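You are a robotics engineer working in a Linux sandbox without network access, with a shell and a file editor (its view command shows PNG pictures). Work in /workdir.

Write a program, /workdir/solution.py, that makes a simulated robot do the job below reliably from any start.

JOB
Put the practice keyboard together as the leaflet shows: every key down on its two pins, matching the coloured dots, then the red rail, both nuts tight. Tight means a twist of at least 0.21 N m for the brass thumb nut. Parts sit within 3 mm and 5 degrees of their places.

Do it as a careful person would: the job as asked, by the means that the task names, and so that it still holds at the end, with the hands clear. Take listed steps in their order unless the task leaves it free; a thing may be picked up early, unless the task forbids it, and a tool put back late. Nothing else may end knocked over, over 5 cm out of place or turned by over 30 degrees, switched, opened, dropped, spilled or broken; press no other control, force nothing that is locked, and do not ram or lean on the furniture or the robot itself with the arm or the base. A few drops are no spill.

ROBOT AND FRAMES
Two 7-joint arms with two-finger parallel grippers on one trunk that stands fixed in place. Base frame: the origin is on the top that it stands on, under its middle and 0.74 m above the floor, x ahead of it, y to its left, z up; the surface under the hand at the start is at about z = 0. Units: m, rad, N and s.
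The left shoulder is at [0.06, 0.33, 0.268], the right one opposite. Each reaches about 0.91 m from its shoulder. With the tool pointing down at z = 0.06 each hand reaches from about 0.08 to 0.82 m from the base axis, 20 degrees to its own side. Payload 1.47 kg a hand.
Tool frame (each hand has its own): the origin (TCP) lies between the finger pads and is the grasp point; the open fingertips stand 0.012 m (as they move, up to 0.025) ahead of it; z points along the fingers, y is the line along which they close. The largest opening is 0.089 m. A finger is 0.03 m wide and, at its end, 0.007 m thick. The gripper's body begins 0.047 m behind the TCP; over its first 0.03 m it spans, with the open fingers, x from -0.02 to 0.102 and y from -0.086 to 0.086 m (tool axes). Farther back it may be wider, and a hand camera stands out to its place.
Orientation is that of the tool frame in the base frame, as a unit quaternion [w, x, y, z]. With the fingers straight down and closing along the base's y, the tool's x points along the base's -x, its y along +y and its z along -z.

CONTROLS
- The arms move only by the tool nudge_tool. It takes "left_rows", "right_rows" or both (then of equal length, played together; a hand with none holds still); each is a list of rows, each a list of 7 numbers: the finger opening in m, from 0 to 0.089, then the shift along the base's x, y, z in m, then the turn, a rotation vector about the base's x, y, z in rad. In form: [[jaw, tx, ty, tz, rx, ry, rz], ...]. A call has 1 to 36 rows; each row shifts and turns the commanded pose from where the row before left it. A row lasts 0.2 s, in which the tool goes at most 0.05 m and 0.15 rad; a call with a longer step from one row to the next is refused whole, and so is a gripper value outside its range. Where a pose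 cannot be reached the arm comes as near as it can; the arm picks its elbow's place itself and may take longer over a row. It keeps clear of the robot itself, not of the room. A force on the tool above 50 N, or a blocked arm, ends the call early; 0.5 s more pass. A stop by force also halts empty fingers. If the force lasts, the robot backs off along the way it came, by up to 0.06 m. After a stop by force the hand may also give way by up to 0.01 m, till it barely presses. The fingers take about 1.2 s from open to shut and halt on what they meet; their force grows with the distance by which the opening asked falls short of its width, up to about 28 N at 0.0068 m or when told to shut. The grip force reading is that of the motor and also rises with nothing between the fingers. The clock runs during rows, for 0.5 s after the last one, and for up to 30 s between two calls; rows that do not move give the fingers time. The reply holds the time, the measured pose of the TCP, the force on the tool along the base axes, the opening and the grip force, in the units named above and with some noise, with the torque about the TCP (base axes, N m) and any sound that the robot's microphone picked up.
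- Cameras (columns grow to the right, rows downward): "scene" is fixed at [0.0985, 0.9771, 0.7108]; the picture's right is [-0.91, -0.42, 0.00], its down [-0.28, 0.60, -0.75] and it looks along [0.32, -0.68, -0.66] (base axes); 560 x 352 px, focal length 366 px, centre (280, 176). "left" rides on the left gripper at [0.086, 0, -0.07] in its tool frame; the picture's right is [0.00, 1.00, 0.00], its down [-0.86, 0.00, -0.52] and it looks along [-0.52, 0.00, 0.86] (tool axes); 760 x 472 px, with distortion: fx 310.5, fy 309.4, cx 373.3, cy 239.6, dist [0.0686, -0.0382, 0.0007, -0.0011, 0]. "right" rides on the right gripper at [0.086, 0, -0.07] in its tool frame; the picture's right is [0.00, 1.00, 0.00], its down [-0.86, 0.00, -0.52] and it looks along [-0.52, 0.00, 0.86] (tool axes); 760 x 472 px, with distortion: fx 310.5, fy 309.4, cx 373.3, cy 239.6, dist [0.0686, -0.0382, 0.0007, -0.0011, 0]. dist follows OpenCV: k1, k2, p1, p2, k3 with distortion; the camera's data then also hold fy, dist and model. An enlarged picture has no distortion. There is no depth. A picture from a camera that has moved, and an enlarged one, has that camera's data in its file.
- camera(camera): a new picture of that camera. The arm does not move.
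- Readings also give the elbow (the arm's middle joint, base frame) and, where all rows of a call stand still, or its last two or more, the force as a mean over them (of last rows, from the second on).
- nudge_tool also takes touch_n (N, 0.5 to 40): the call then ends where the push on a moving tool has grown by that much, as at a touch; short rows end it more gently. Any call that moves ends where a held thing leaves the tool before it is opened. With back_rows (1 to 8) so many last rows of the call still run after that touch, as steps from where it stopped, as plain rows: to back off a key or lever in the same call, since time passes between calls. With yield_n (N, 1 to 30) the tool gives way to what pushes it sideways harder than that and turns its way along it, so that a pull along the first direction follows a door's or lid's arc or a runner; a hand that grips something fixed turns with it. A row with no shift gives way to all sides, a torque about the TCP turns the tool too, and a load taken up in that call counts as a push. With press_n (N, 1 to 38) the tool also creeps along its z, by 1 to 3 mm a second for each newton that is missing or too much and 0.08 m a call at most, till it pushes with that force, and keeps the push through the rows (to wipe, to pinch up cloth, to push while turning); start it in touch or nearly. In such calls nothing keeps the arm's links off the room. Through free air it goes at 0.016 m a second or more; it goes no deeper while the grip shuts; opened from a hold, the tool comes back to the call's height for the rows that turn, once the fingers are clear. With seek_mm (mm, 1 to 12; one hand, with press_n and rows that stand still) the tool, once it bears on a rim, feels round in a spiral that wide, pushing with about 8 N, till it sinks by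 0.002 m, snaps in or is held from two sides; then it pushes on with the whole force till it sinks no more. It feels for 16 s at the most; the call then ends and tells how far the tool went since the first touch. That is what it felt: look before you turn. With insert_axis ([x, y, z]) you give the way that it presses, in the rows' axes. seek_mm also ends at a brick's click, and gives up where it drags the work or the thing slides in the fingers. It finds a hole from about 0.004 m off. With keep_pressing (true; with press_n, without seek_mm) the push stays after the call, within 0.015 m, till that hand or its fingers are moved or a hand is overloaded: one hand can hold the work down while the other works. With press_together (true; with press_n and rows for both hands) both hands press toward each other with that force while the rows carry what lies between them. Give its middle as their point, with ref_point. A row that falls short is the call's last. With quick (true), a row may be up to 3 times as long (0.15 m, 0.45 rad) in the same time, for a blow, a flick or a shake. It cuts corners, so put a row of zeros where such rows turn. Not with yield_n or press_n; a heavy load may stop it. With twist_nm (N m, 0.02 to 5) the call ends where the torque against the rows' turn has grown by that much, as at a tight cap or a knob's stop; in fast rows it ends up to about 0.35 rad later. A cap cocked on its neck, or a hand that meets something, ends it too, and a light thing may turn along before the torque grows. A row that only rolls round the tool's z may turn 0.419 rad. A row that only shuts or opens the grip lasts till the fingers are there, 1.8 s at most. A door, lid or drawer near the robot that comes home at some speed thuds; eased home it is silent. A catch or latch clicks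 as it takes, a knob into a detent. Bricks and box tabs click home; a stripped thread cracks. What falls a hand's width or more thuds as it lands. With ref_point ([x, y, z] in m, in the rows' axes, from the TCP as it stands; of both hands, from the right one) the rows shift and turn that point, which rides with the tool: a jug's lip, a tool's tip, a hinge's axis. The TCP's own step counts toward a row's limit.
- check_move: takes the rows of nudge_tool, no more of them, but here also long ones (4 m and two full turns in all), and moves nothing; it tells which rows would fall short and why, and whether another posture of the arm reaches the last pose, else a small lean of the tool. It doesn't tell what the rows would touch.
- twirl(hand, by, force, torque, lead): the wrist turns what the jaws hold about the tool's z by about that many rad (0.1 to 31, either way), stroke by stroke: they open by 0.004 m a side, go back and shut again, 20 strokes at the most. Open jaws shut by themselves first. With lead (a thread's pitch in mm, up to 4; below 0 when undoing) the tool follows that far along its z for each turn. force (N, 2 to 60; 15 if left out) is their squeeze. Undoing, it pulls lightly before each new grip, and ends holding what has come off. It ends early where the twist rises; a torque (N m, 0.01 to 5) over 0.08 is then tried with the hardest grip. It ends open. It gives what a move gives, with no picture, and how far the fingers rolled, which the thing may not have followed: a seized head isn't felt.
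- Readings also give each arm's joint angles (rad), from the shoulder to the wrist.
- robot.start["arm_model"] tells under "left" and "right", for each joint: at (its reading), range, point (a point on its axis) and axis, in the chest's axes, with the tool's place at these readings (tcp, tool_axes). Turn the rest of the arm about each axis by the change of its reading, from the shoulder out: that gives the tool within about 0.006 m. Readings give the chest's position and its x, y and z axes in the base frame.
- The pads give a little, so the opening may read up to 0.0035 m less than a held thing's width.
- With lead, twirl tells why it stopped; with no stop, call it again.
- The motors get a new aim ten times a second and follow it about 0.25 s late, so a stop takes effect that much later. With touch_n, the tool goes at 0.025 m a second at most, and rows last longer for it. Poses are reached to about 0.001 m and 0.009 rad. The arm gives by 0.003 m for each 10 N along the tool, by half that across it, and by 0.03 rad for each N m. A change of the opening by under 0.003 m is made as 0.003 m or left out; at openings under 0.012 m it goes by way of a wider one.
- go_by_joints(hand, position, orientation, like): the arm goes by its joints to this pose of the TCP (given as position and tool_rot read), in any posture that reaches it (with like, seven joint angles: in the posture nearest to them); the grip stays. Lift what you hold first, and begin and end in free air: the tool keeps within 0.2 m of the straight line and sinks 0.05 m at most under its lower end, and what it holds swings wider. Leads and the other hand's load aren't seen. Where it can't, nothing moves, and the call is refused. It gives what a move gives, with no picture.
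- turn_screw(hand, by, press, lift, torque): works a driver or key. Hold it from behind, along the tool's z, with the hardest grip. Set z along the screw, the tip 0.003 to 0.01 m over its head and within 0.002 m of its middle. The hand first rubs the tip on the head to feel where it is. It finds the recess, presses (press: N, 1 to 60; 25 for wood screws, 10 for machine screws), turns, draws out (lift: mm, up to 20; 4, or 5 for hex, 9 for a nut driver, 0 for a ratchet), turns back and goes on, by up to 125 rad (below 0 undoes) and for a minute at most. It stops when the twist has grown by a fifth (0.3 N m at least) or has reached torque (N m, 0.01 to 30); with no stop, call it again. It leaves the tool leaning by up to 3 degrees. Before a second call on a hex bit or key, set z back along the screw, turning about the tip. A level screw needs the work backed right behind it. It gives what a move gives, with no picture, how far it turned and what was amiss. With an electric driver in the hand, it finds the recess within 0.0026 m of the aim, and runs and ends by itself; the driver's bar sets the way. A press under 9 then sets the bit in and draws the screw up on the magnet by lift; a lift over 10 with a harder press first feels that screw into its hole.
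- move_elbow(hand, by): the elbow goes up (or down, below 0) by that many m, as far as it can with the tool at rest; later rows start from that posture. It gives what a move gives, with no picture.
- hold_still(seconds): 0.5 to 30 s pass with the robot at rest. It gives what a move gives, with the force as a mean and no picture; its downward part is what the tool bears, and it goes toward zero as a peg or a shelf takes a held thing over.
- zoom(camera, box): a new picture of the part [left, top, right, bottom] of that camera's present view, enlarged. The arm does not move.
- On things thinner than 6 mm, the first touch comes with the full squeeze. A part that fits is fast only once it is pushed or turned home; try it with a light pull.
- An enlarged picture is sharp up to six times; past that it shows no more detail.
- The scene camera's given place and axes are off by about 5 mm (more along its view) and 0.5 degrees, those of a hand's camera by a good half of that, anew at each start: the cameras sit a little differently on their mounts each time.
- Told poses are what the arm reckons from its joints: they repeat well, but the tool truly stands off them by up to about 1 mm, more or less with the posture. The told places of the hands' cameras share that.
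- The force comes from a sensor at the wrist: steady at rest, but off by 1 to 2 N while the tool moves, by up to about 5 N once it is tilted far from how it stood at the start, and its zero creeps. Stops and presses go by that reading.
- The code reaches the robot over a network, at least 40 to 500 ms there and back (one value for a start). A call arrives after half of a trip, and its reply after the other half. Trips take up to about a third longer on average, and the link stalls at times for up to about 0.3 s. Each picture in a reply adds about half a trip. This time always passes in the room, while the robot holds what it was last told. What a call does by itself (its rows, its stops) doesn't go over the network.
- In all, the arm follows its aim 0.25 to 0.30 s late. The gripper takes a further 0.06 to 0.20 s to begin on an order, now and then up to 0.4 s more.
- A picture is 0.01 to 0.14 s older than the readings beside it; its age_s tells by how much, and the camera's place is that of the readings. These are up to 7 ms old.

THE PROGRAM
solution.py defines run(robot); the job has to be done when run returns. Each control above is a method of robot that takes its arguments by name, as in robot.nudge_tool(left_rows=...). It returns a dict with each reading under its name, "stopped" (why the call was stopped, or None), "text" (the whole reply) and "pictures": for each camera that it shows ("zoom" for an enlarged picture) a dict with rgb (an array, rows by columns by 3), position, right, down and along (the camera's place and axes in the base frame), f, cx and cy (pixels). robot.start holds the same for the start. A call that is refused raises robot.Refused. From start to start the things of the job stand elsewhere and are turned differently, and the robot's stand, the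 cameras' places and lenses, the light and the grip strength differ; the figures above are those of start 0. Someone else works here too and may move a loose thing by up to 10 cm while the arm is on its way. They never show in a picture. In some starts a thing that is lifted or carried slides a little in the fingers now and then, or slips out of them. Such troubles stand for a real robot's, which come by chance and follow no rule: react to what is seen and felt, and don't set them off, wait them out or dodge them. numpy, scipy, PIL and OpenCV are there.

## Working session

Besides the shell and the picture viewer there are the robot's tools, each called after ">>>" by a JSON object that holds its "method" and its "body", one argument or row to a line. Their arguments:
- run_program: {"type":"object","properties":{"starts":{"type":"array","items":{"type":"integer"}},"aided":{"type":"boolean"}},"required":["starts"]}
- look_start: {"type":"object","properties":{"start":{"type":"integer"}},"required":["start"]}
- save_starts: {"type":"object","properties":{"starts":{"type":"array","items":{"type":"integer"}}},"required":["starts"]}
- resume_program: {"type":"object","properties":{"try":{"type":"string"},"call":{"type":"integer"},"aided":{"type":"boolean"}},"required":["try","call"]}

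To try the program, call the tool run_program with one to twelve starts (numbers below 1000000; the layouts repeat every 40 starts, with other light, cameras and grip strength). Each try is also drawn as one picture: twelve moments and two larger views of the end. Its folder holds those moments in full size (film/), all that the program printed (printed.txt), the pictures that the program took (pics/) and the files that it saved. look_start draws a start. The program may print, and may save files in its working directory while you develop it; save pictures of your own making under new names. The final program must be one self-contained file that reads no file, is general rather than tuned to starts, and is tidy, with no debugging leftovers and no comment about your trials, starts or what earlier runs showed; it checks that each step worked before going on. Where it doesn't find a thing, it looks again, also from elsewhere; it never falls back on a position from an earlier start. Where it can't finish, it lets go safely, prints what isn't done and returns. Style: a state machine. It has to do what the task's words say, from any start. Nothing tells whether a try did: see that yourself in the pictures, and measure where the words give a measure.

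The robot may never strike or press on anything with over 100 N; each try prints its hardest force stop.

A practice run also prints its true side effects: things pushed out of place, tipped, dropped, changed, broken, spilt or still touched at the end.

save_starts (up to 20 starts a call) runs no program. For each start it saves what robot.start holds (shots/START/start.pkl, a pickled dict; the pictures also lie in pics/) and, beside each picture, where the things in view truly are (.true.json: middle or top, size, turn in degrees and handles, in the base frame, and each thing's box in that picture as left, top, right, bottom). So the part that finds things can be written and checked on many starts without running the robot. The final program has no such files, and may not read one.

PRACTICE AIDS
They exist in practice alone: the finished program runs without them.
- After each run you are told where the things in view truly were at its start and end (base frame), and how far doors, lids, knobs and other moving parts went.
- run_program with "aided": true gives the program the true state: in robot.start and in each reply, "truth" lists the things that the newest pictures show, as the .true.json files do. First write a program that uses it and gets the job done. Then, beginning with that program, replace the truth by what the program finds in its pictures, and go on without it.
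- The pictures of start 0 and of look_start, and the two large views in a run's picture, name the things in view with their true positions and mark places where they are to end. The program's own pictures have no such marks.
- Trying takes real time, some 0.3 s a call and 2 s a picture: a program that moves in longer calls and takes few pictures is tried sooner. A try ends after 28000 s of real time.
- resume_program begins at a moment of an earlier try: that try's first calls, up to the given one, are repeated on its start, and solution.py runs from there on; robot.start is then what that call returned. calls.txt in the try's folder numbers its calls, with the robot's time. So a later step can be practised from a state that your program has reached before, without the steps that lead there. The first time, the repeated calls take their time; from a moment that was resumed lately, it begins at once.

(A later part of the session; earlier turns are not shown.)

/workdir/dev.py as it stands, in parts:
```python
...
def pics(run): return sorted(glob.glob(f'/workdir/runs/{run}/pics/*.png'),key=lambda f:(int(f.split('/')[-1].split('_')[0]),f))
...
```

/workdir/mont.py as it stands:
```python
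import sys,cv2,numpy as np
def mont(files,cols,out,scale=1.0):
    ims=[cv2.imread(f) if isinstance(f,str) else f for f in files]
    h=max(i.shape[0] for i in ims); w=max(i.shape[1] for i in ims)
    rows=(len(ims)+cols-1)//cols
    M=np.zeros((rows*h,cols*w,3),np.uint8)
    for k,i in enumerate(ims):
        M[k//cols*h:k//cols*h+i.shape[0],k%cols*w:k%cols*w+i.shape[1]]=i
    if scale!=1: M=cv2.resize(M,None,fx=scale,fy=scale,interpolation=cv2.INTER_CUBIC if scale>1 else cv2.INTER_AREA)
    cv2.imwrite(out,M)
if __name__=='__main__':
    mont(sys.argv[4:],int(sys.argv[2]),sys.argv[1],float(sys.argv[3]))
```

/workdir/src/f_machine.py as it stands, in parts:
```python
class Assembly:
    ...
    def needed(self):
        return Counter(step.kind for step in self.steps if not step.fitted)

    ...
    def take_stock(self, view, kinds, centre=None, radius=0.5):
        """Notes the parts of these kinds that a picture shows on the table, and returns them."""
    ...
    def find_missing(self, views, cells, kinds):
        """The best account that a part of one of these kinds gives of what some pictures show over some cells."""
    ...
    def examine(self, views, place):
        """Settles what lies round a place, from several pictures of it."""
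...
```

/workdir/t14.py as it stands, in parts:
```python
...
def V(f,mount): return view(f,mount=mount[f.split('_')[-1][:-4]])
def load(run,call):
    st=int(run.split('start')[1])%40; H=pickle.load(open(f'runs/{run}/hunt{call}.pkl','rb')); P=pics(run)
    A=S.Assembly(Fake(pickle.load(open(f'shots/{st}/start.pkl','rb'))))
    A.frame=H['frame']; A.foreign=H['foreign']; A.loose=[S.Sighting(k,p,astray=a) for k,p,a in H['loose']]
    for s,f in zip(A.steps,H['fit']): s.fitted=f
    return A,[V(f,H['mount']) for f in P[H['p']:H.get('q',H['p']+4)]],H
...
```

>>> {"method": "run_program", "body": {
  "starts": [0,1,3,5,9,17],
  "aided": true
}}

```text
start 0: the program did not end by itself; ended at 556 s after 244 calls; force stops 0; side effects: none; picture: runs/029_start0/film.png
truly, at the start (base frame, m): key frame middle [0.411, 0.094, 0.042], turned -94.0 degrees; white c key middle [0.483, -0.362, 0.011], turned 99.0 degrees; white d key middle [0.375, 0.323, 0.011], turned -89.0 degrees; white e key middle [0.382, -0.067, 0.011], turned -90.0 degrees; white f key middle [0.42, -0.282, 0.011], turned -88.0 degrees; white g key middle [0.39, 0.244, 0.011], turned -90.0 degrees; white a key middle [0.386, -0.165, 0.011], turned -91.0 degrees; white b key middle [0.302, 0.547, 0.011], turned -115.0 degrees; white top c key middle [0.39, 0.425, 0.011], turned -90.0 degrees; black key middle [0.398, 0.278, 0.017], turned -91.0 degrees; black key middle [0.367, 0.373, 0.017], turned -92.0 degrees; black key middle [0.416, 0.458, 0.017], turned -90.0 degrees; black key middle [0.462, -0.109, 0.017], turned -89.0 degrees; black key middle [0.188, -0.209, 0.017], turned 94.0 degrees; key stop rail middle [0.177, 0.101, 0.007], turned 88.0 degrees; brass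 thumb nut middle [0.133, 0.146, 0.008], turned -93.0 degrees
truly, at the end (base frame, m): key frame middle [0.411, 0.094, 0.042], turned -94.0 degrees; white c key middle [0.483, -0.362, 0.011], turned 99.0 degrees; white d key middle [0.375, 0.323, 0.011], turned -89.0 degrees; white e key middle [0.382, -0.067, 0.011], turned -90.0 degrees; white f key middle [0.42, -0.282, 0.011], turned -88.0 degrees; white g key middle [0.39, 0.244, 0.011], turned -90.0 degrees; white a key middle [0.386, -0.165, 0.011], turned -91.0 degrees; white b key middle [0.302, 0.547, 0.011], turned -115.0 degrees; white top c key middle [0.39, 0.425, 0.011], turned -90.0 degrees; black key middle [0.398, 0.278, 0.017], turned -91.0 degrees; black key middle [0.367, 0.373, 0.017], turned -92.0 degrees; black key middle [0.416, 0.458, 0.017], turned -90.0 degrees; black key middle [0.462, -0.109, 0.017], turned -89.0 degrees; black key middle [0.188, -0.209, 0.017], turned 94.0 degrees; key stop rail middle [0.177, 0.101, 0.007], turned 88.0 degrees; brass thumb nut middle [0.361, -0.219, 0.008], turned 140.0 degrees

start 1: the program ran to its end; ended at 2438 s after 938 calls; force stops 0; side effects: none; picture: runs/029_start1/film.png
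truly, at the start (base frame, m): key frame middle [0.402, 0.09, 0.042], turned -90.0 degrees; white c key middle [0.128, -0.058, 0.011], turned -175.0 degrees; white d key middle [0.375, 0.329, 0.011], turned -90.0 degrees; white e key middle [0.365, -0.065, 0.011], turned -87.0 degrees; white f key middle [0.32, -0.328, 0.011], turned -110.0 degrees; white g key middle [0.304, 0.242, 0.011], turned -94.0 degrees; white a key middle [0.459, -0.188, 0.011], turned 96.0 degrees; white b key middle [0.331, 0.537, 0.011], turned -104.0 degrees; white top c key middle [0.39, 0.415, 0.011], turned -90.0 degrees; black key middle [0.416, 0.287, 0.017], turned -90.0 degrees; black key middle [0.393, 0.37, 0.017], turned -94.0 degrees; black key middle [0.398, 0.461, 0.017], turned -88.0 degrees; black key middle [0.481, -0.126, 0.017], turned -89.0 degrees; black key middle [0.408, -0.243, 0.017], turned -91.0 degrees; key stop rail middle [0.18, 0.083, 0.007], turned -90.0 degrees; brass thumb nut middle [0.057, 0.177, 0.008], turned 43.0 degrees
truly, at the end (base frame, m): key frame middle [0.402, 0.09, 0.042], turned -90.0 degrees; white c key middle [0.128, -0.058, 0.011], turned -175.0 degrees; white d key middle [0.375, 0.329, 0.011], turned -90.0 degrees; white e key middle [0.365, -0.065, 0.011], turned -87.0 degrees; white f key middle [0.32, -0.328, 0.011], turned -110.0 degrees; white g key middle [0.304, 0.242, 0.011], turned -94.0 degrees; white a key middle [0.459, -0.188, 0.011], turned 96.0 degrees; white b key middle [0.331, 0.537, 0.011], turned -104.0 degrees; white top c key middle [0.39, 0.415, 0.011], turned -90.0 degrees; black key middle [0.416, 0.287, 0.017], turned -90.0 degrees; black key middle [0.393, 0.37, 0.017], turned -94.0 degrees; black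 key middle [0.398, 0.461, 0.017], turned -88.0 degrees; black key middle [0.481, -0.126, 0.017], turned -89.0 degrees; black key middle [0.408, -0.243, 0.017], turned -91.0 degrees; key stop rail middle [0.18, 0.083, 0.007], turned -90.0 degrees; brass thumb nut middle [0.014, 0.177, 0.008], turned -79.0 degrees
Not done: white key C
Not done: white key D
Not done: white key E
Not done: white key F
Not done: white key G
Not done: white key A
Not done: white key B
Not done: white key top C
Not done: black key 1
Not done: black key 2
Not done: black key 3
Not done: black key 4
Not done: black key 5
Not done: red rail
Not done: thumb nut 1
Not done: thumb nut 2
fitted 0 {'orie': 1, 'cali': 1, 'surv': 4, 'choo': 53, 'loca': 3, 'hunt': 25, 'gras': 23, 'shif': 15, 'reco': 6, 'carr': 4, 'fini': 1} grip 28.7 real 3756 cpu 523

start 3: the program did not end by itself; ended at 426 s after 189 calls; force stops 0; side effects: none; picture: runs/029_start3/film.png
truly, at the start (base frame, m): key frame middle [0.36, 0.033, 0.042], turned -88.0 degrees; white c key middle [0.444, -0.266, 0.011], turned -93.0 degrees; white d key middle [0.318, 0.28, 0.011], turned -93.0 degrees; white e key middle [0.34, -0.114, 0.011], turned -90.0 degrees; white f key middle [0.334, -0.315, 0.011], turned -91.0 degrees; white g key middle [0.312, 0.2, 0.011], turned -91.0 degrees; white a key middle [0.385, -0.216, 0.011], turned -90.0 degrees; white b key middle [0.334, 0.444, 0.011], turned -90.0 degrees; white top c key middle [0.324, 0.367, 0.011], turned -93.0 degrees; black key middle [0.366, 0.237, 0.017], turned -90.0 degrees; black key middle [0.366, 0.323, 0.017], turned -90.0 degrees; black key middle [0.366, 0.408, 0.017], turned -90.0 degrees; black key middle [0.433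, -0.151, 0.017], turned 88.0 degrees; black key middle [0.309, -0.39, 0.017], turned -98.0 degrees; key stop rail middle [0.159, -0.008, 0.007], turned -92.0 degrees; brass thumb nut middle [0.059, 0.223, 0.008], turned -127.0 degrees
truly, at the end (base frame, m): key frame middle [0.36, 0.033, 0.042], turned -88.0 degrees; white c key middle [0.444, -0.266, 0.011], turned -93.0 degrees; white d key middle [0.318, 0.28, 0.011], turned -93.0 degrees; white e key middle [0.34, -0.114, 0.011], turned -90.0 degrees; white f key middle [0.334, -0.315, 0.011], turned -91.0 degrees; white g key middle [0.312, 0.2, 0.011], turned -91.0 degrees; white a key middle [0.385, -0.216, 0.011], turned -90.0 degrees; white b key middle [0.334, 0.444, 0.011], turned -90.0 degrees; white top c key middle [0.324, 0.367, 0.011], turned -93.0 degrees; black key middle [0.366, 0.237, 0.017], turned -90.0 degrees; black key middle [0.366, 0.323, 0.017], turned -90.0 degrees; black key middle [0.366, 0.408, 0.017], turned -90.0 degrees; black key middle [0.433, -0.151, 0.017], turned 88.0 degrees; black key middle [0.309, -0.39, 0.017], turned -98.0 degrees; key stop rail middle [0.159, -0.008, 0.007], turned -92.0 degrees; brass thumb nut middle [0.19, -0.192, 0.008], turned 34.0 degrees

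start 5: the program ran to its end; ended at 1569 s after 592 calls; force stops 0; side effects: none; picture: runs/029_start5/film.png
truly, at the start (base frame, m): key frame middle [0.453, -0.1, 0.042], turned 92.0 degrees; white c key middle [0.382, -0.547, 0.011], turned -83.0 degrees; white d key middle [0.371, 0.135, 0.011], turned -89.0 degrees; white e key middle [0.35, -0.252, 0.011], turned -92.0 degrees; white f key middle [0.433, -0.48, 0.011], turned -90.0 degrees; white g key middle [0.39, 0.044, 0.011], turned -90.0 degrees; white a key middle [0.331, -0.382, 0.011], turned -87.0 degrees; white b key middle [0.337, 0.329, 0.011], turned -104.0 degrees; white top c key middle [0.379, 0.215, 0.011], turned -94.0 degrees; black key middle [0.384, 0.095, 0.017], turned -88.0 degrees; black key middle [0.416, 0.173, 0.017], turned -90.0 degrees; black key middle [0.416, 0.258, 0.017], turned -90.0 degrees; black key middle [0.348, -0.323, 0.017], turned -96.0 degrees; black key middle [0.413, -0.428, 0.017], turned -86.0 degrees; key stop rail middle [0.154, -0.1, 0.007], turned 177.0 degrees; brass thumb nut middle [0.119, 0.183, 0.008], turned -161.0 degrees
truly, at the end (base frame, m): key frame middle [0.458, -0.098, 0.042], turned 90.0 degrees; white c key middle [0.382, -0.547, 0.011], turned -83.0 degrees; white d key middle [0.371, 0.135, 0.011], turned -89.0 degrees; white e key middle [0.35, -0.252, 0.011], turned -92.0 degrees; white f key middle [0.433, -0.48, 0.011], turned -90.0 degrees; white g key middle [0.39, 0.044, 0.011], turned -90.0 degrees; white a key middle [0.331, -0.382, 0.011], turned -87.0 degrees; white b key middle [0.337, 0.329, 0.011], turned -104.0 degrees; white top c key middle [0.379, 0.215, 0.011], turned -94.0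 degrees; black key middle [0.384, 0.095, 0.017], turned -88.0 degrees; black key middle [0.416, 0.173, 0.017], turned -90.0 degrees; black key middle [0.416, 0.258, 0.017], turned -90.0 degrees; black key middle [0.348, -0.323, 0.017], turned -96.0 degrees; black key middle [0.413, -0.428, 0.017], turned -86.0 degrees; key stop rail middle [0.154, -0.1, 0.007], turned 177.0 degrees; brass thumb nut middle [0.255, -0.033, 0.013], turned 165.0 degrees
Not done: white key C
Not done: white key D
Not done: white key E
Not done: white key F
Not done: white key G
Not done: white key A
Not done: white key B
Not done: white key top C
Not done: black key 1
Not done: black key 2
Not done: black key 3
Not done: black key 4
Not done: black key 5
Not done: red rail
Not done: thumb nut 1
Not done: thumb nut 2
fitted 0 {'orie': 1, 'cali': 1, 'surv': 1, 'choo': 31, 'loca': 2, 'gras': 16, 'shif': 13, 'carr': 3, 'reco': 3, 'hunt': 14, 'fini': 1} grip 28.7 real 2276 cpu 313

start 9: the program ran to its end; ended at 2362 s after 890 calls; force stops 0; side effects: none; picture: runs/029_start9/film.png
truly, at the start (base frame, m): key frame middle [0.401, 0.084, 0.042], turned -89.0 degrees; white c key middle [0.408, -0.196, 0.011], turned -90.0 degrees; white d key middle [0.331, 0.352, 0.011], turned 90.0 degrees; white e key middle [0.366, -0.068, 0.011], turned -90.0 degrees; white f key middle [0.441, -0.285, 0.011], turned -91.0 degrees; white g key middle [0.363, 0.233, 0.011], turned -88.0 degrees; white a key middle [0.352, -0.347, 0.011], turned -83.0 degrees; white b key middle [0.331, 0.501, 0.011], turned -94.0 degrees; white top c key middle [0.384, 0.402, 0.011], turned -93.0 degrees; black key middle [0.384, 0.29, 0.017], turned -92.0 degrees; black key middle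 [0.34, 0.597, 0.017], turned -76.0 degrees; black key middle [0.363, 0.451, 0.017], turned -86.0 degrees; black key middle [0.448, -0.107, 0.017], turned -89.0 degrees; black key middle [0.416, -0.243, 0.017], turned -91.0 degrees; key stop rail middle [0.155, 0.084, 0.007], turned 73.0 degrees; brass thumb nut middle [0.161, 0.255, 0.008], turned -166.0 degrees
truly, at the end (base frame, m): key frame middle [0.401, 0.084, 0.042], turned -89.0 degrees; white c key middle [0.408, -0.196, 0.011], turned -90.0 degrees; white d key middle [0.331, 0.352, 0.011], turned 90.0 degrees; white e key middle [0.366, -0.068, 0.011], turned -90.0 degrees; white f key middle [0.441, -0.285, 0.011], turned -91.0 degrees; white g key middle [0.363, 0.233, 0.011], turned -88.0 degrees; white a key middle [0.352, -0.347, 0.011], turned -83.0 degrees; white b key middle [0.331, 0.501, 0.011], turned -94.0 degrees; white top c key middle [0.384, 0.402, 0.011], turned -93.0 degrees; black key middle [0.384, 0.29, 0.017], turned -92.0 degrees; black key middle [0.34, 0.597, 0.017], turned -76.0 degrees; black key middle [0.363, 0.451, 0.017], turned -86.0 degrees; black key middle [0.448, -0.107, 0.017], turned -89.0 degrees; black key middle [0.416, -0.243, 0.017], turned -91.0 degrees; key stop rail middle [0.155, 0.084, 0.007], turned 73.0 degrees; brass thumb nut middle [0.211, -0.175, 0.008], turned 115.0 degrees
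Not done: white key C
Not done: white key D
Not done: white key E
Not done: white key F
Not done: white key G
Not done: white key A
Not done: white key B
Not done: white key top C
Not done: black key 1
Not done: black key 2
Not done: black key 3
Not done: black key 4
Not done: black key 5
Not done: red rail
Not done: thumb nut 1
Not done: thumb nut 2
fitted 0 {'orie': 1, 'cali': 1, 'surv': 2, 'choo': 48, 'loca': 3, 'gras': 24, 'shif': 22, 'carr': 2, 'reco': 5, 'hunt': 22, 'fini': 1} grip 29.0 real 3409 cpu 439

start 17: the program ran to its end; ended at 1596 s after 575 calls; force stops 1, the hardest at 50 N; side effects: none; picture: runs/029_start17/film.png
truly, at the start (base frame, m): key frame middle [0.421, -0.203, 0.042], turned -91.0 degrees; white c key middle [0.39, -0.498, 0.011], turned -90.0 degrees; white d key middle [0.104, 0.047, 0.011], turned 174.0 degrees; white e key middle [0.438, -0.377, 0.011], turned -92.0 degrees; white f key middle [0.449, -0.574, 0.011], turned -76.0 degrees; white g key middle [0.39, -0.056, 0.011], turned -90.0 degrees; white a key middle [0.481, -0.433, 0.011], turned 84.0 degrees; white b key middle [0.288, 0.19, 0.011], turned -88.0 degrees; white top c key middle [0.374, 0.118, 0.011], turned -85.0 degrees; black key middle [0.343, 0.028, 0.017], turned -84.0 degrees; black key middle [0.416, 0.073, 0.017], turned -90.0 degrees; black key middle [0.298, 0.262, 0.017], turned 85.0 degrees; black key middle [0.21, -0.528, 0.017], turned -174.0 degrees; black key middle [0.385, -0.699, 0.017], turned -89.0 degrees; key stop rail middle [0.224, -0.218, 0.007], turned -83.0 degrees; brass thumb nut middle [0.16, -0.285, 0.008], turned -37.0 degrees
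truly, at the end (base frame, m): key frame middle [0.421, -0.203, 0.042], turned -91.0 degrees; white c key middle [0.39, -0.498, 0.011], turned -90.0 degrees; white d key middle [0.099, 0.049, 0.011], turned 176.0 degrees; white e key middle [0.438, -0.377, 0.011], turned -92.0 degrees; white f key middle [0.449, -0.575, 0.011], turned -75.0 degrees; white g key middle [0.39, -0.056, 0.011], turned -90.0 degrees; white a key middle [0.481, -0.433, 0.011], turned 84.0 degrees; white b key middle [0.288, 0.19, 0.011], turned -88.0 degrees; white top c key middle [0.374, 0.118, 0.011], turned -85.0 degrees; black key middle [0.343, 0.028, 0.017], turned -84.0 degrees; black key middle [0.416, 0.073, 0.017], turned -90.0 degrees; black key middle [0.298, 0.262, 0.017], turned 85.0 degrees; black key middle [0.21, -0.528, 0.017], turned -174.0 degrees; black key middle [0.385, -0.699, 0.017], turned -89.0 degrees; key stop rail middle [0.224, -0.218, 0.007], turned -83.0 degrees; brass thumb nut middle [0.099, -0.21, 0.008], turned -63.0 degrees
Not done: white key C
Not done: white key D
Not done: white key E
Not done: white key F
Not done: white key G
Not done: white key A
Not done: white key B
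Not done: white key top C
Not done: black key 1
Not done: black key 2
Not done: black key 3
Not done: black key 4
Not done: black key 5
Not done: red rail
Not done: thumb nut 1
Not done: thumb nut 2
fitted 0 {'orie': 1, 'cali': 1, 'surv': 1, 'choo': 31, 'loca': 2, 'gras': 16, 'shif': 12, 'carr': 3, 'reco': 3, 'hunt': 14, 'fini': 1} grip 28.7 real 2299 cpu 315
```

```bash
cd /workdir; tail -20 runs/029_start0/printed.txt; echo ----; tail -20 runs/029_start3/printed.txt; echo; cat runs/029_start0/log.txt | cut -c1-220 | tail -70
```

```text
----

    p31 detect nut [194.9 -132.6 0.0 | -0 -0 0] 0.86 44 0.98 ; [199.5 -123.1 -0.0 | -0 -0 -0] 0.45 44 0.44
    p32 detect nut [194.7 -133.5 -0.0 | 0 0 -0] 0.95 44 0.98 ; [134.8 145.1 -0.0 | 0 -0 0] 0.95 44 0.48
    plan nut left cost 0.66 open 0.0394 w 0.0274 along 0.000 q 0 left 0 [135. 145.  30.] [-157.    0.    0.] 
grasp call 88 t 157.3 thumb nut 1 left elbow z 0.441 [ 0.9 -1.1  0.1  2.5  0.1  1.4  0.1]
    p33 fit nut [-0.1 1.2 -0.0 | 0 0 0] sh 0.77 e 0.65 n 44 col 0.82
    F [-0.5  0.3  0.6] [-0.03 -0.06  0.01] w 0.0275 held [0.0 0.0 0.0 | 0 0 0]  CARRY
carry call 93 t 173.1 thumb nut 1 left elbow z 0.4481 [ 2.  -1.  -1.3  3.1 -1.2  1.   2.3]
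      ~ joints [ 0.6 -0.6 -0.2  2.2 -0.1  1.6 -2.5]
      ! DROP 103 0 [ 360. -220.  130.]
    F [-0.3  0.5  0.6] [-0.08 -0.06  0.01] w 0.0397 held [0.0 0.0 0.0 | 0 0 0]  RECOVER
recover call 104 t 203.0 thumb nut 1 left elbow z 0.4629 [ 1.3  0.7 -0.4  1.4  0.3  1.2  2.3]
choose call 107 t 207.5 thumb nut 1 left elbow z 0.4711 [ 1.3  0.7 -0.4  1.3  0.3  1.3  2.3]
hunt call 107 t 207.5 thumb nut 1 left elbow z 0.4711 [ 1.3  0.7 -0.4  1.3  0.3  1.3  2.3]
    p39 anyhow nut [ 361. -221.   12.] az -81 tilt 157 0.83 329
    p43 anyhow nut [ 361. -221.   12.] az -97 tilt 156 0.84 660
      ? truth nut [0.358, -0.221, 0.008] 15.0 0
    missing {} astray ['nut']
choose call 126 t 247.3 thumb nut 1 right elbow z 0.554 [ 0.5 -0.5 -0.1  2.7  0.   1.  -2.2]
    plan nut right cost 4.55 open 0.0454 w 0.0274 along 0.000 q 0 left 81 [ 360. -227.   31.] [ 83. -30.   0.] SHIFT
grasp call 128 t 259.2 thumb nut 1 right elbow z 0.553 [ 0.5 -0.5 -0.1  2.6  0.   1.  -2.2]
    F [-0.3 -0.1  0. ] [ 0.06 -0.02 -0.01] w 0.0269 held [0.0 0.0 -0.0 | 0 0 0]  SHIFT
shift call 132 t 276.0 thumb nut 1 right elbow z 0.5631 [-0.1 -0.   0.3  2.8  1.2  0.5  0.7]
      ! 135 nudge_tool stopped in row 26 (right hand): the force on the tool changed by as much as was asked [] [ 0.36 -0.21  0.03]
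    F [ 0.8  0.8 -1.4] [-0.22  0.09 -0.07] w 0.0328 held   CHOOSE
choose call 137 t 289.1 thumb nut 1 right elbow z 0.4952 [-1.3 -0.6  2.1  2.3 -0.   1.1  2.3]
hunt call 138 t 290.5 thumb nut 1 right elbow z 0.544 [-1.1 -0.3  1.8  2.2 -0.3  1.4  2.4]
      ~ joints [ 0.4 -0.6 -0.1  2.2 -0.1  1.6  1.9]
      ? tilted 44 brass thumb nut [0.355, -0.228, 0.013] -3.0 90
    p47 anyhow nut [ 356. -229.   14.] az 81 tilt 93 0.53 135
    p51 anyhow nut [ 357. -229.   14.] az 84 tilt 93 0.61 314
      ? truth nut [0.355, -0.228, 0.013] -3.0 90
    missing {} astray ['nut']
choose call 157 t 324.1 thumb nut 1 right elbow z 0.551 [ 0.6 -0.5 -0.3  2.7 -0.3  1.   1.9]
    plan nut right cost 2.29 open 0.0454 w 0.0274 along 0.000 q 0 left 18 [ 358. -216.   32.] [-96. -30.   0.] SHIFT
grasp call 159 t 335.4 thumb nut 1 right elbow z 0.5502 [ 0.6 -0.5 -0.3  2.7 -0.3  1.   1.9]
    F [ 0.4  0.7 -0.8] [-0.13  0.1  -0.04] w 0.0279 held [-0.0 -0.0 0.0 | 0 0 0]  SHIFT
shift call 163 t 350.0 thumb nut 1 right elbow z 0.5469 [ 1.2  0.2 -0.6  2.5 -0.4  0.8 -0.6]
      ! 166 nudge_tool stopped in row 26 (right hand): the force on the tool changed by as much as was asked [] [ 0.36 -0.23  0.03]
    F [-0.5 -0.1  0.2] [ 0.   -0.05 -0.05] w 0.034 held   CHOOSE
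choose call 168 t 363.2 thumb nut 1 right elbow z 0.4201 [ 1.2 -1.  -1.8  2.8 -0.5  0.6 -1.5]
hunt call 169 t 364.6 thumb nut 1 right elbow z 0.411 [ 1.  -1.1 -1.3  2.8 -0.3  0.9 -1.3]
      ~ joints [ 0.5 -0.6 -0.1  2.2 -0.1  1.6 -1.2]
    p55 anyhow nut [ 362. -220.   13.] az 172 tilt 156 0.84 339
    p59 anyhow nut [ 362. -221.   13.] az 149 tilt 153 0.84 677
      ? truth nut [0.36, -0.219, 0.008] 0.0 0
    missing {} astray ['nut']
choose call 188 t 398.5 thumb nut 1 right elbow z 0.552 [ 0.7 -0.5 -0.3  2.7 -0.1  1.  -2.4]
    plan nut right cost 4.37 open 0.0454 w 0.0274 along 0.000 q 0 left 78 [ 354. -216.   30.] [-31. -30.   0.] SHIFT
grasp call 190 t 408.8 thumb nut 1 right elbow z 0.5501 [ 0.7 -0.5 -0.3  2.6 -0.1  1.1 -2.4]
    F [0.  0.  0.5] [ 0.   -0.01  0.  ] w 0.0269 held [-0.0 0.0 0.0 | 0 0 0]  SHIFT
shift call 194 t 420.5 thumb nut 1 right elbow z 0.5641 [ 0.  -0.1  0.5  2.8 -1.4  0.4 -0.8]
      ! 197 nudge_tool stopped in row 26 (right hand): the force on the tool changed by as much as was asked [] [ 0.36 -0.24  0.03]
    F [-0.7  0.   0.4] [-0.03 -0.07 -0.07] w 0.0332 held   CHOOSE
choose call 199 t 434.4 thumb nut 1 right elbow z 0.562 [ 0.5 -0.  -0.7  2.7  1.   0.9 -2.6]
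hunt call 200 t 436.1 thumb nut 1 right elbow z 0.5469 [ 0.3 -0.5 -0.6  2.7  0.6  1.  -2.1]
      ? tilted 60 brass thumb nut [0.356, -0.22, 0.013] -5.0 90
    p63 anyhow nut [ 357. -220.   14.] az -104 tilt 93 0.54 143
    p67 anyhow nut [ 357. -220.   14.] az -99 tilt 93 0.59 326
      ? truth nut [0.356, -0.22, 0.013] -5.0 90
    missing {} astray ['nut']
choose call 216 t 471.0 thumb nut 1 right elbow z 0.5541 [ 0.4 -0.5 -0.1  2.7  0.1  1.  -2.2]
    plan nut right cost 2.22 open 0.0454 w 0.0274 along 0.000 q 0 left 18 [ 355. -233.   32.] [ 81. -30.   0.] SHIFT
grasp call 218 t 485.9 thumb nut 1 right elbow z 0.552 [ 0.4 -0.5 -0.1  2.7  0.1  1.  -2.2]
    F [-0.8 -0.8  1.5] [ 0.03 -0.07 -0.03] w 0.0283 held [0.0 0.0 -0.0 | 0 0 0]  SHIFT
shift call 222 t 503.3 thumb nut 1 right elbow z 0.5632 [-0.2 -0.1  0.4  2.8  1.2  0.6  0.7]
      ! 225 nudge_tool stopped in row 26 (right hand): the force on the tool changed by as much as was asked [] [ 0.36 -0.23  0.03]
    F [-0.7 -0.3  0.5] [ 0.   -0.08 -0.09] w 0.034 held   CHOOSE
choose call 227 t 521.1 thumb nut 1 right elbow z 0.524 [ 1.3 -0.5 -1.6  2.8  0.5  0.6 -2.2]
hunt call 228 t 522.8 thumb nut 1 right elbow z 0.516 [ 0.7 -0.7 -0.9  2.8  0.3  0.9 -1.8]
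    p71 anyhow nut [ 362. -219.   13.] az -23 tilt 149 0.85 333
```

```bash
cd /workdir && ls runs/029_start0 runs/029_start3; tail -5 runs/029_start0/calls.txt | cut -c1-300; tail -5 runs/029_start3/calls.txt | cut -c1-300; tail -5 runs/029_start3/log.txt | cut -c1-200; free -m; (dmesg 2>/dev/null | tail -5); cat /sys/fs/cgroup/memory.max /sys/fs/cgroup/memory.events /sys/fs/cgroup/memory.peak 2>/dev/null; ls runs/029_start0/pics | head -80 | tr '\n' ' '
```

```text
runs/029_start0:
calls.txt
film
film.png
hunt107.pkl
hunt138.pkl
hunt169.pkl
hunt200.pkl
hunt228.pkl
log.txt
pics
printed.txt
solution.py

runs/029_start3:
calls.txt
film
film.png
hunt127.pkl
hunt168.pkl
hunt96.pkl
log.txt
pics
printed.txt
solution.py
240 548.5 s camera
241 551.9 s nudge_tool
242 552.2 s camera
243 555.5 s nudge_tool
244 555.8 s camera
185 419.0 s camera
186 424.5 s nudge_tool
187 424.7 s camera
188 426.2 s nudge_tool
189 426.4 s camera
    F [-0.3  0.3  0.4] [-0.02 -0.04  0.02] w 0.0329 held   CHOOSE
choose call 167 t 380.2 thumb nut 1 right elbow z 0.4581 [ 2.8 -0.8 -1.8  2.3 -0.6  1.6 -2.6]
hunt call 168 t 381.6 thumb nut 1 right elbow z 0.4909 [ 2.6 -0.7 -1.5  2.2 -0.5  1.8 -2.7]
      ~ joints [ 0.6 -0.6 -0.2  2.2 -0.1  1.6 -2.5]
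    p54 anyhow nut [ 192. -192.   12.] az 139 tilt 156 0.84 342
               total        used        free      shared  buff/cache   available
Mem:            3984         276        3790          13          84        3708
Swap:              0           0           0
000_left.json 000_left.png 000_right.json 000_right.png 000_scene.json 000_scene.png 006_left.json 006_left.png 012_left.json 012_left.png 015_left.json 015_left.png 017_left.json 017_left.png 019_left.json 019_left.png 022_left.json 022_left.png 024_left.json 024_left.png 026_left.json 026_left.png 034_right.json 034_right.png 036_right.json 036_right.png 038_right.json 038_right.png 041_right.json 041_right.png 043_right.json 043_right.png 045_right.json 045_right.png 048_right.json 048_right.png 056_right.json 056_right.png 058_right.json 058_right.png 061_right.json 061_right.png 063_right.json 063_right.png 066_right.json 066_right.png 074_left.json 074_left.png 076_left.json 076_left.png 079_left.json 079_left.png 081_left.json 081_left.png 084_left.json 084_left.png 091_left.json 091_left.png 094_left.json 094_left.png 099_left.json 099_left.png 106_left.json 106_left.png 108_left.json 108_left.png 113_left.json 113_left.png 120_right.json 120_right.png 121_zoom.json 121_zoom.png 138_right.json 138_right.png 140_right.json 140_right.png 142_right.json 142_right.png 145_right.json 145_right.png 
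```

```bash
cd /workdir && cat t14.py t21.py dev.py; ls runs/029_start*/pics/*zoom*png
```

```text
from t12 import *
import os
def mounts(run):
    L=open(f'runs/{run}/log.txt').read().split('\n')
    m=[np.array(re.search(r'\[(.*?)\]',l).group(1).split(),float)*1e-3 for l in L if 'mount' in l]; return {'right':m[0],'left':m[1]} if int(run[:3])<29 else {'right':m[1],'left':m[0]}
def V(f,mount): return view(f,mount=mount[f.split('_')[-1][:-4]])
def load(run,call):
    st=int(run.split('start')[1])%40; H=pickle.load(open(f'runs/{run}/hunt{call}.pkl','rb')); P=pics(run)
    A=S.Assembly(Fake(pickle.load(open(f'shots/{st}/start.pkl','rb'))))
    A.frame=H['frame']; A.foreign=H['foreign']; A.loose=[S.Sighting(k,p,astray=a) for k,p,a in H['loose']]
    for s,f in zip(A.steps,H['fit']): s.fitted=f
    return A,[V(f,H['mount']) for f in P[H['p']:H.get('q',H['p']+4)]],H
if __name__=='__main__':
    A,views,H=load('028_start2',282)
    print(H['lead'],[(s.kind,s.middle.round(3)) for s in A.loose])
    im=(A.foreign*120).astype(np.uint8); im[S.on_cells(A.obstacles())]=255
    ims=[]
    for v in views:
        v.expect(A.things()); g=v._like('wood')-v._expected; w=v._like('white')-v._expected
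        ims.append((np.clip(np.stack([w,g,-g*0.3],-1),0,1)*255).astype(np.uint8))
    mont(ims+[cv2.resize(np.dstack([im]*3),None,fx=2,fy=2)],3,'v/a.png',.7)
from t14 import *
import sys
def foreign(run,nviews=8):
    st=int(run.split('start')[1])%40; P=pics(run); A=S.Assembly(Fake(pickle.load(open(f'shots/{st}/start.pkl','rb'))))
    A.frame=np.eye(4)
    for f in P[3:3+nviews]: A.take_stock(view(f),['dots',*A.needed()])
    A.frame=S.flat([s for s in A.loose if s.kind=='dots'][0].pose); A.loose=[s for s in A.loose if s.kind!='dots']; A.map_table()
    im=np.zeros((*A.bare.shape,3),np.uint8); im[A.viewed]=(90,90,90); im[A.bare]=(200,200,200); im[A.foreign&A.viewed]=(0,0,255); im[S.on_cells(A.obstacles())]=(0,160,0)
    return A.foreign,im[::-1,::-1]
a0=S.find_anyhow; OUT=[]
def fa(r,k,p):
    s=a0(r,k,p); OUT.append(s); return s
S.find_anyhow=fa
if __name__=='__main__':
    ims=[]
    for arg in sys.argv[1:]:
        run,calls=arg.split(':'); F=foreign(run)[0] if int(run[:3])<29 else None
        for call in calls.split(','):
            A,views,H=load(run,int(call)); A.foreign=A.foreign if F is None else F; OUT.clear(); before=list(A.loose); t=time.time(); miss=dict(A.missing())
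            A.examine(views,H['lead'])
            print(run[4:],call,'lead',H['lead'][:2].round(2),miss,'->',dict(A.missing()),'astray',[s.kind for s in A.loose if s.astray],f'{time.time()-t:.0f}s')
            for s in OUT: print('     ',s.kind,(s.middle*1e3).round(0),rpy(s.pose).round(0),f'{s.colour:.2f} {s.count:.0f}')
            for s in sorted(OUT,key=lambda s:-s.colour)[:1]:
                for v in sorted(views,key=lambda v:np.linalg.norm(v.pixels(S.apply(S.inverse(v.camera),s.middle))-(380,200)))[:1]:
                    o=overlay(v,s,1 if s.kind!='nut' else 4,150 if s.kind!='nut' else 37).copy(); cv2.putText(o,f'{run[9:]}:{call} {s.kind} {s.colour:.2f}',(3,14),0,.5,(0,255,255),1); ims.append(o)
    mont(ims,5,'v/a.png')
import glob,sys,json,pickle,types,numpy as np,cv2
def build(extra=''):
    return ''.join(open(f).read() for f in sorted(glob.glob('/workdir/src/[a-y]_*.py')))+extra
S=types.ModuleType('S'); sys.modules['S']=S; exec(compile(build(),'sol','exec'),S.__dict__)
def loadpic(f):
    if f.endswith('.pkl'): return pickle.load(open(f,'rb'))
    p=json.load(open(f[:-4]+'.json')); p['rgb']=cv2.imread(f)[...,::-1].copy(); return p
def view(f,opening=.0888,mount=np.zeros(6)):
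    p=loadpic(f); T=np.eye(4); T[:3,:3]=S.Rotation.from_matrix(np.array([p['right'],p['down'],p['along']]).T).as_matrix(); T[:3,3]=p['position']
    COH=S.pose((-0.086,0,0.07),pitch=-0.545)@np.array([[0,1,0,0],[1,0,0,0],[0,0,-1,0],[0,0,0,1]],float)
    return S.View(p,T@S.inverse(COH),opening,np.array(mount,float))
def f6(T): v=S.step_between(np.eye(4),T); return "["+" ".join(f"{x*1e3:.2f}" for x in v[:3])+" | "+" ".join(f"{x*1e3:.1f}" for x in v[3:])+"]"
def pics(run): return sorted(glob.glob(f'/workdir/runs/{run}/pics/*.png'),key=lambda f:(int(f.split('/')[-1].split('_')[0]),f))
def draw(view,items,scale=2,mask=False):
    im=cv2.resize(np.clip(view.rgb,0,255).astype(np.uint8)[...,::-1],None,fx=scale,fy=scale,interpolation=cv2.INTER_CUBIC)
    if mask:
        m=cv2.resize(view.clear.astype(np.uint8),None,fx=scale,fy=scale,interpolation=cv2.INTER_NEAREST)==0; im[m]=im[m]//2+np.array([0,0,90],np.uint8)
    for kind,P in items:
        rim,at,*_=S.edge_candidates(view,S.SHAPES[kind],S.inverse(view.camera)@P,.001,[])
        for u,v in at: cv2.circle(im,(int(((u+.5)*scale-.5)*16),int(((v+.5)*scale-.5)*16)),16,(255,0,255),-1,cv2.LINE_AA,4)
    return im
if __name__=='__main__':
    open('/workdir/solution.py','w').write(build(open(sys.argv[1]).read() if len(sys.argv)>1 else ''))
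runs/029_start0/pics/121_zoom.png
runs/029_start3/pics/109_zoom.png
runs/029_start9/pics/120_zoom.png
```

```bash
cd /workdir && cat > t23.py <<'EOF'
from t14 import *
import resource,tracemalloc
def rss(): return resource.getrusage(resource.RUSAGE_SELF).ru_maxrss//1024
print('base',rss())
A,views,H=load('029_start0',200); print('views',len(views),rss()); t=time.time()
A.examine(views,H['lead']); print('examine',rss(),time.time()-t)
P=pics('029_start0'); H2=H
vs=[V(f,H['mount']) for f in P[18:28]]
A.loose=[]
for v in vs:
    t=time.time(); A.take_stock(v,A.needed()); print(rss(),round(time.time()-t,1),end='; ')
t=time.time(); A.find_missing(vs,A.viewed,['nut']); print('missing',rss(),time.time()-t)
EOF
python3 t23.py; cat t12.py | head -30
```

```text
base 101
views 8 148
examine 1200 12.270519018173218
1296 1.7; 1296 1.3; 1298 2.1; 1307 1.9; 1307 1.4; 1307 1.5; 1307 1.8; 1316 1.9; 1316 1.3; 1328 1.1; missing 2359 11.494885921478271
from dev import *
from mont import mont
import re,time
class Fake:
    def __init__(s,st): s.start=st; s.Refused=RuntimeError
def overlay(v,seen,scale=2,half=110):
    im=cv2.resize(np.clip(v.rgb,0,255).astype(np.uint8)[...,::-1],None,fx=scale,fy=scale,interpolation=cv2.INTER_CUBIC)
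    sh=S.SHAPES[seen.kind]
    for lo,hi in sh.boxes:
        c=np.array(S.grid(*zip(lo,hi))); px=(v.pixels(S.apply(S.inverse(v.camera)@seen.pose,c))+.5)*scale-.5
        for i in range(8):
            for b in(1,2,4):
                if i&b==0: cv2.line(im,tuple((px[i]*16).astype(int)),tuple((px[i|b]*16).astype(int)),(0,255,0) if i&1 and (i|b)&1 else (255,0,255),1,cv2.LINE_AA,4)
    u=v.pixels(S.apply(S.inverse(v.camera),seen.middle)); u=np.clip(u,half,np.array([760,472])-half).astype(int)
    return im[(u[1]-half)*scale:(u[1]+half)*scale,(u[0]-half)*scale:(u[0]+half)*scale]
def rpy(T): return np.degrees(S.Rotation.from_matrix(T[:3,:3]).as_euler('ZYX')).round(1)
if __name__=='__main__':
  ims=[]
  for st,line,nfit in((1,182,5),(2,71,1),(7,360,12),(9,224,7)):
    run=f'025_start{st}'; L=open(f'runs/{run}/log.txt').read().split('\n'); P=pics(run)
    m=[np.array(re.search(r'\[(.*?)\]',l).group(1).split(),float)*1e-3 for l in L if 'mount' in l]; mount={'right':m[0],'left':m[1]}
    last=max(int(x) for l in L[:line] for x in re.findall(r'^    p(\d+) ',l))
    A=S.Assembly(Fake(pickle.load(open(f'shots/{st}/start.pkl','rb'))))
    def survey(first):
        A.loose=[]; V=[view(f,mount=mount[f.split('_')[-1][:-4]]) for f in P[first:first+8]]
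        for v in V: A.take_stock(v,['dots',*A.needed()])
        A.frame=([S.flat(s.pose) for s in A.loose if s.kind=='dots']+[A.frame])[0]; A.loose=[s for s in A.loose if s.kind!='dots']; return V
    survey(3); A.map_table()
    for s in A.steps[:nfit]: s.fitted=True
    first=next(i for i in range(last+1,len(P)) if abs(loadpic(P[i])['position'][2]-.46)<.004 and abs(loadpic(P[i+1])['position'][2]-.46)<.004)
```

```bash
cd /workdir && python3 -c "
from mont import *
import cv2
mont([cv2.imread(f) for f in ['runs/029_start0/pics/121_zoom.png','runs/029_start3/pics/109_zoom.png','runs/029_start9/pics/120_zoom.png']],3,'v/a.png',.7)"
```

```text
(no output)
```

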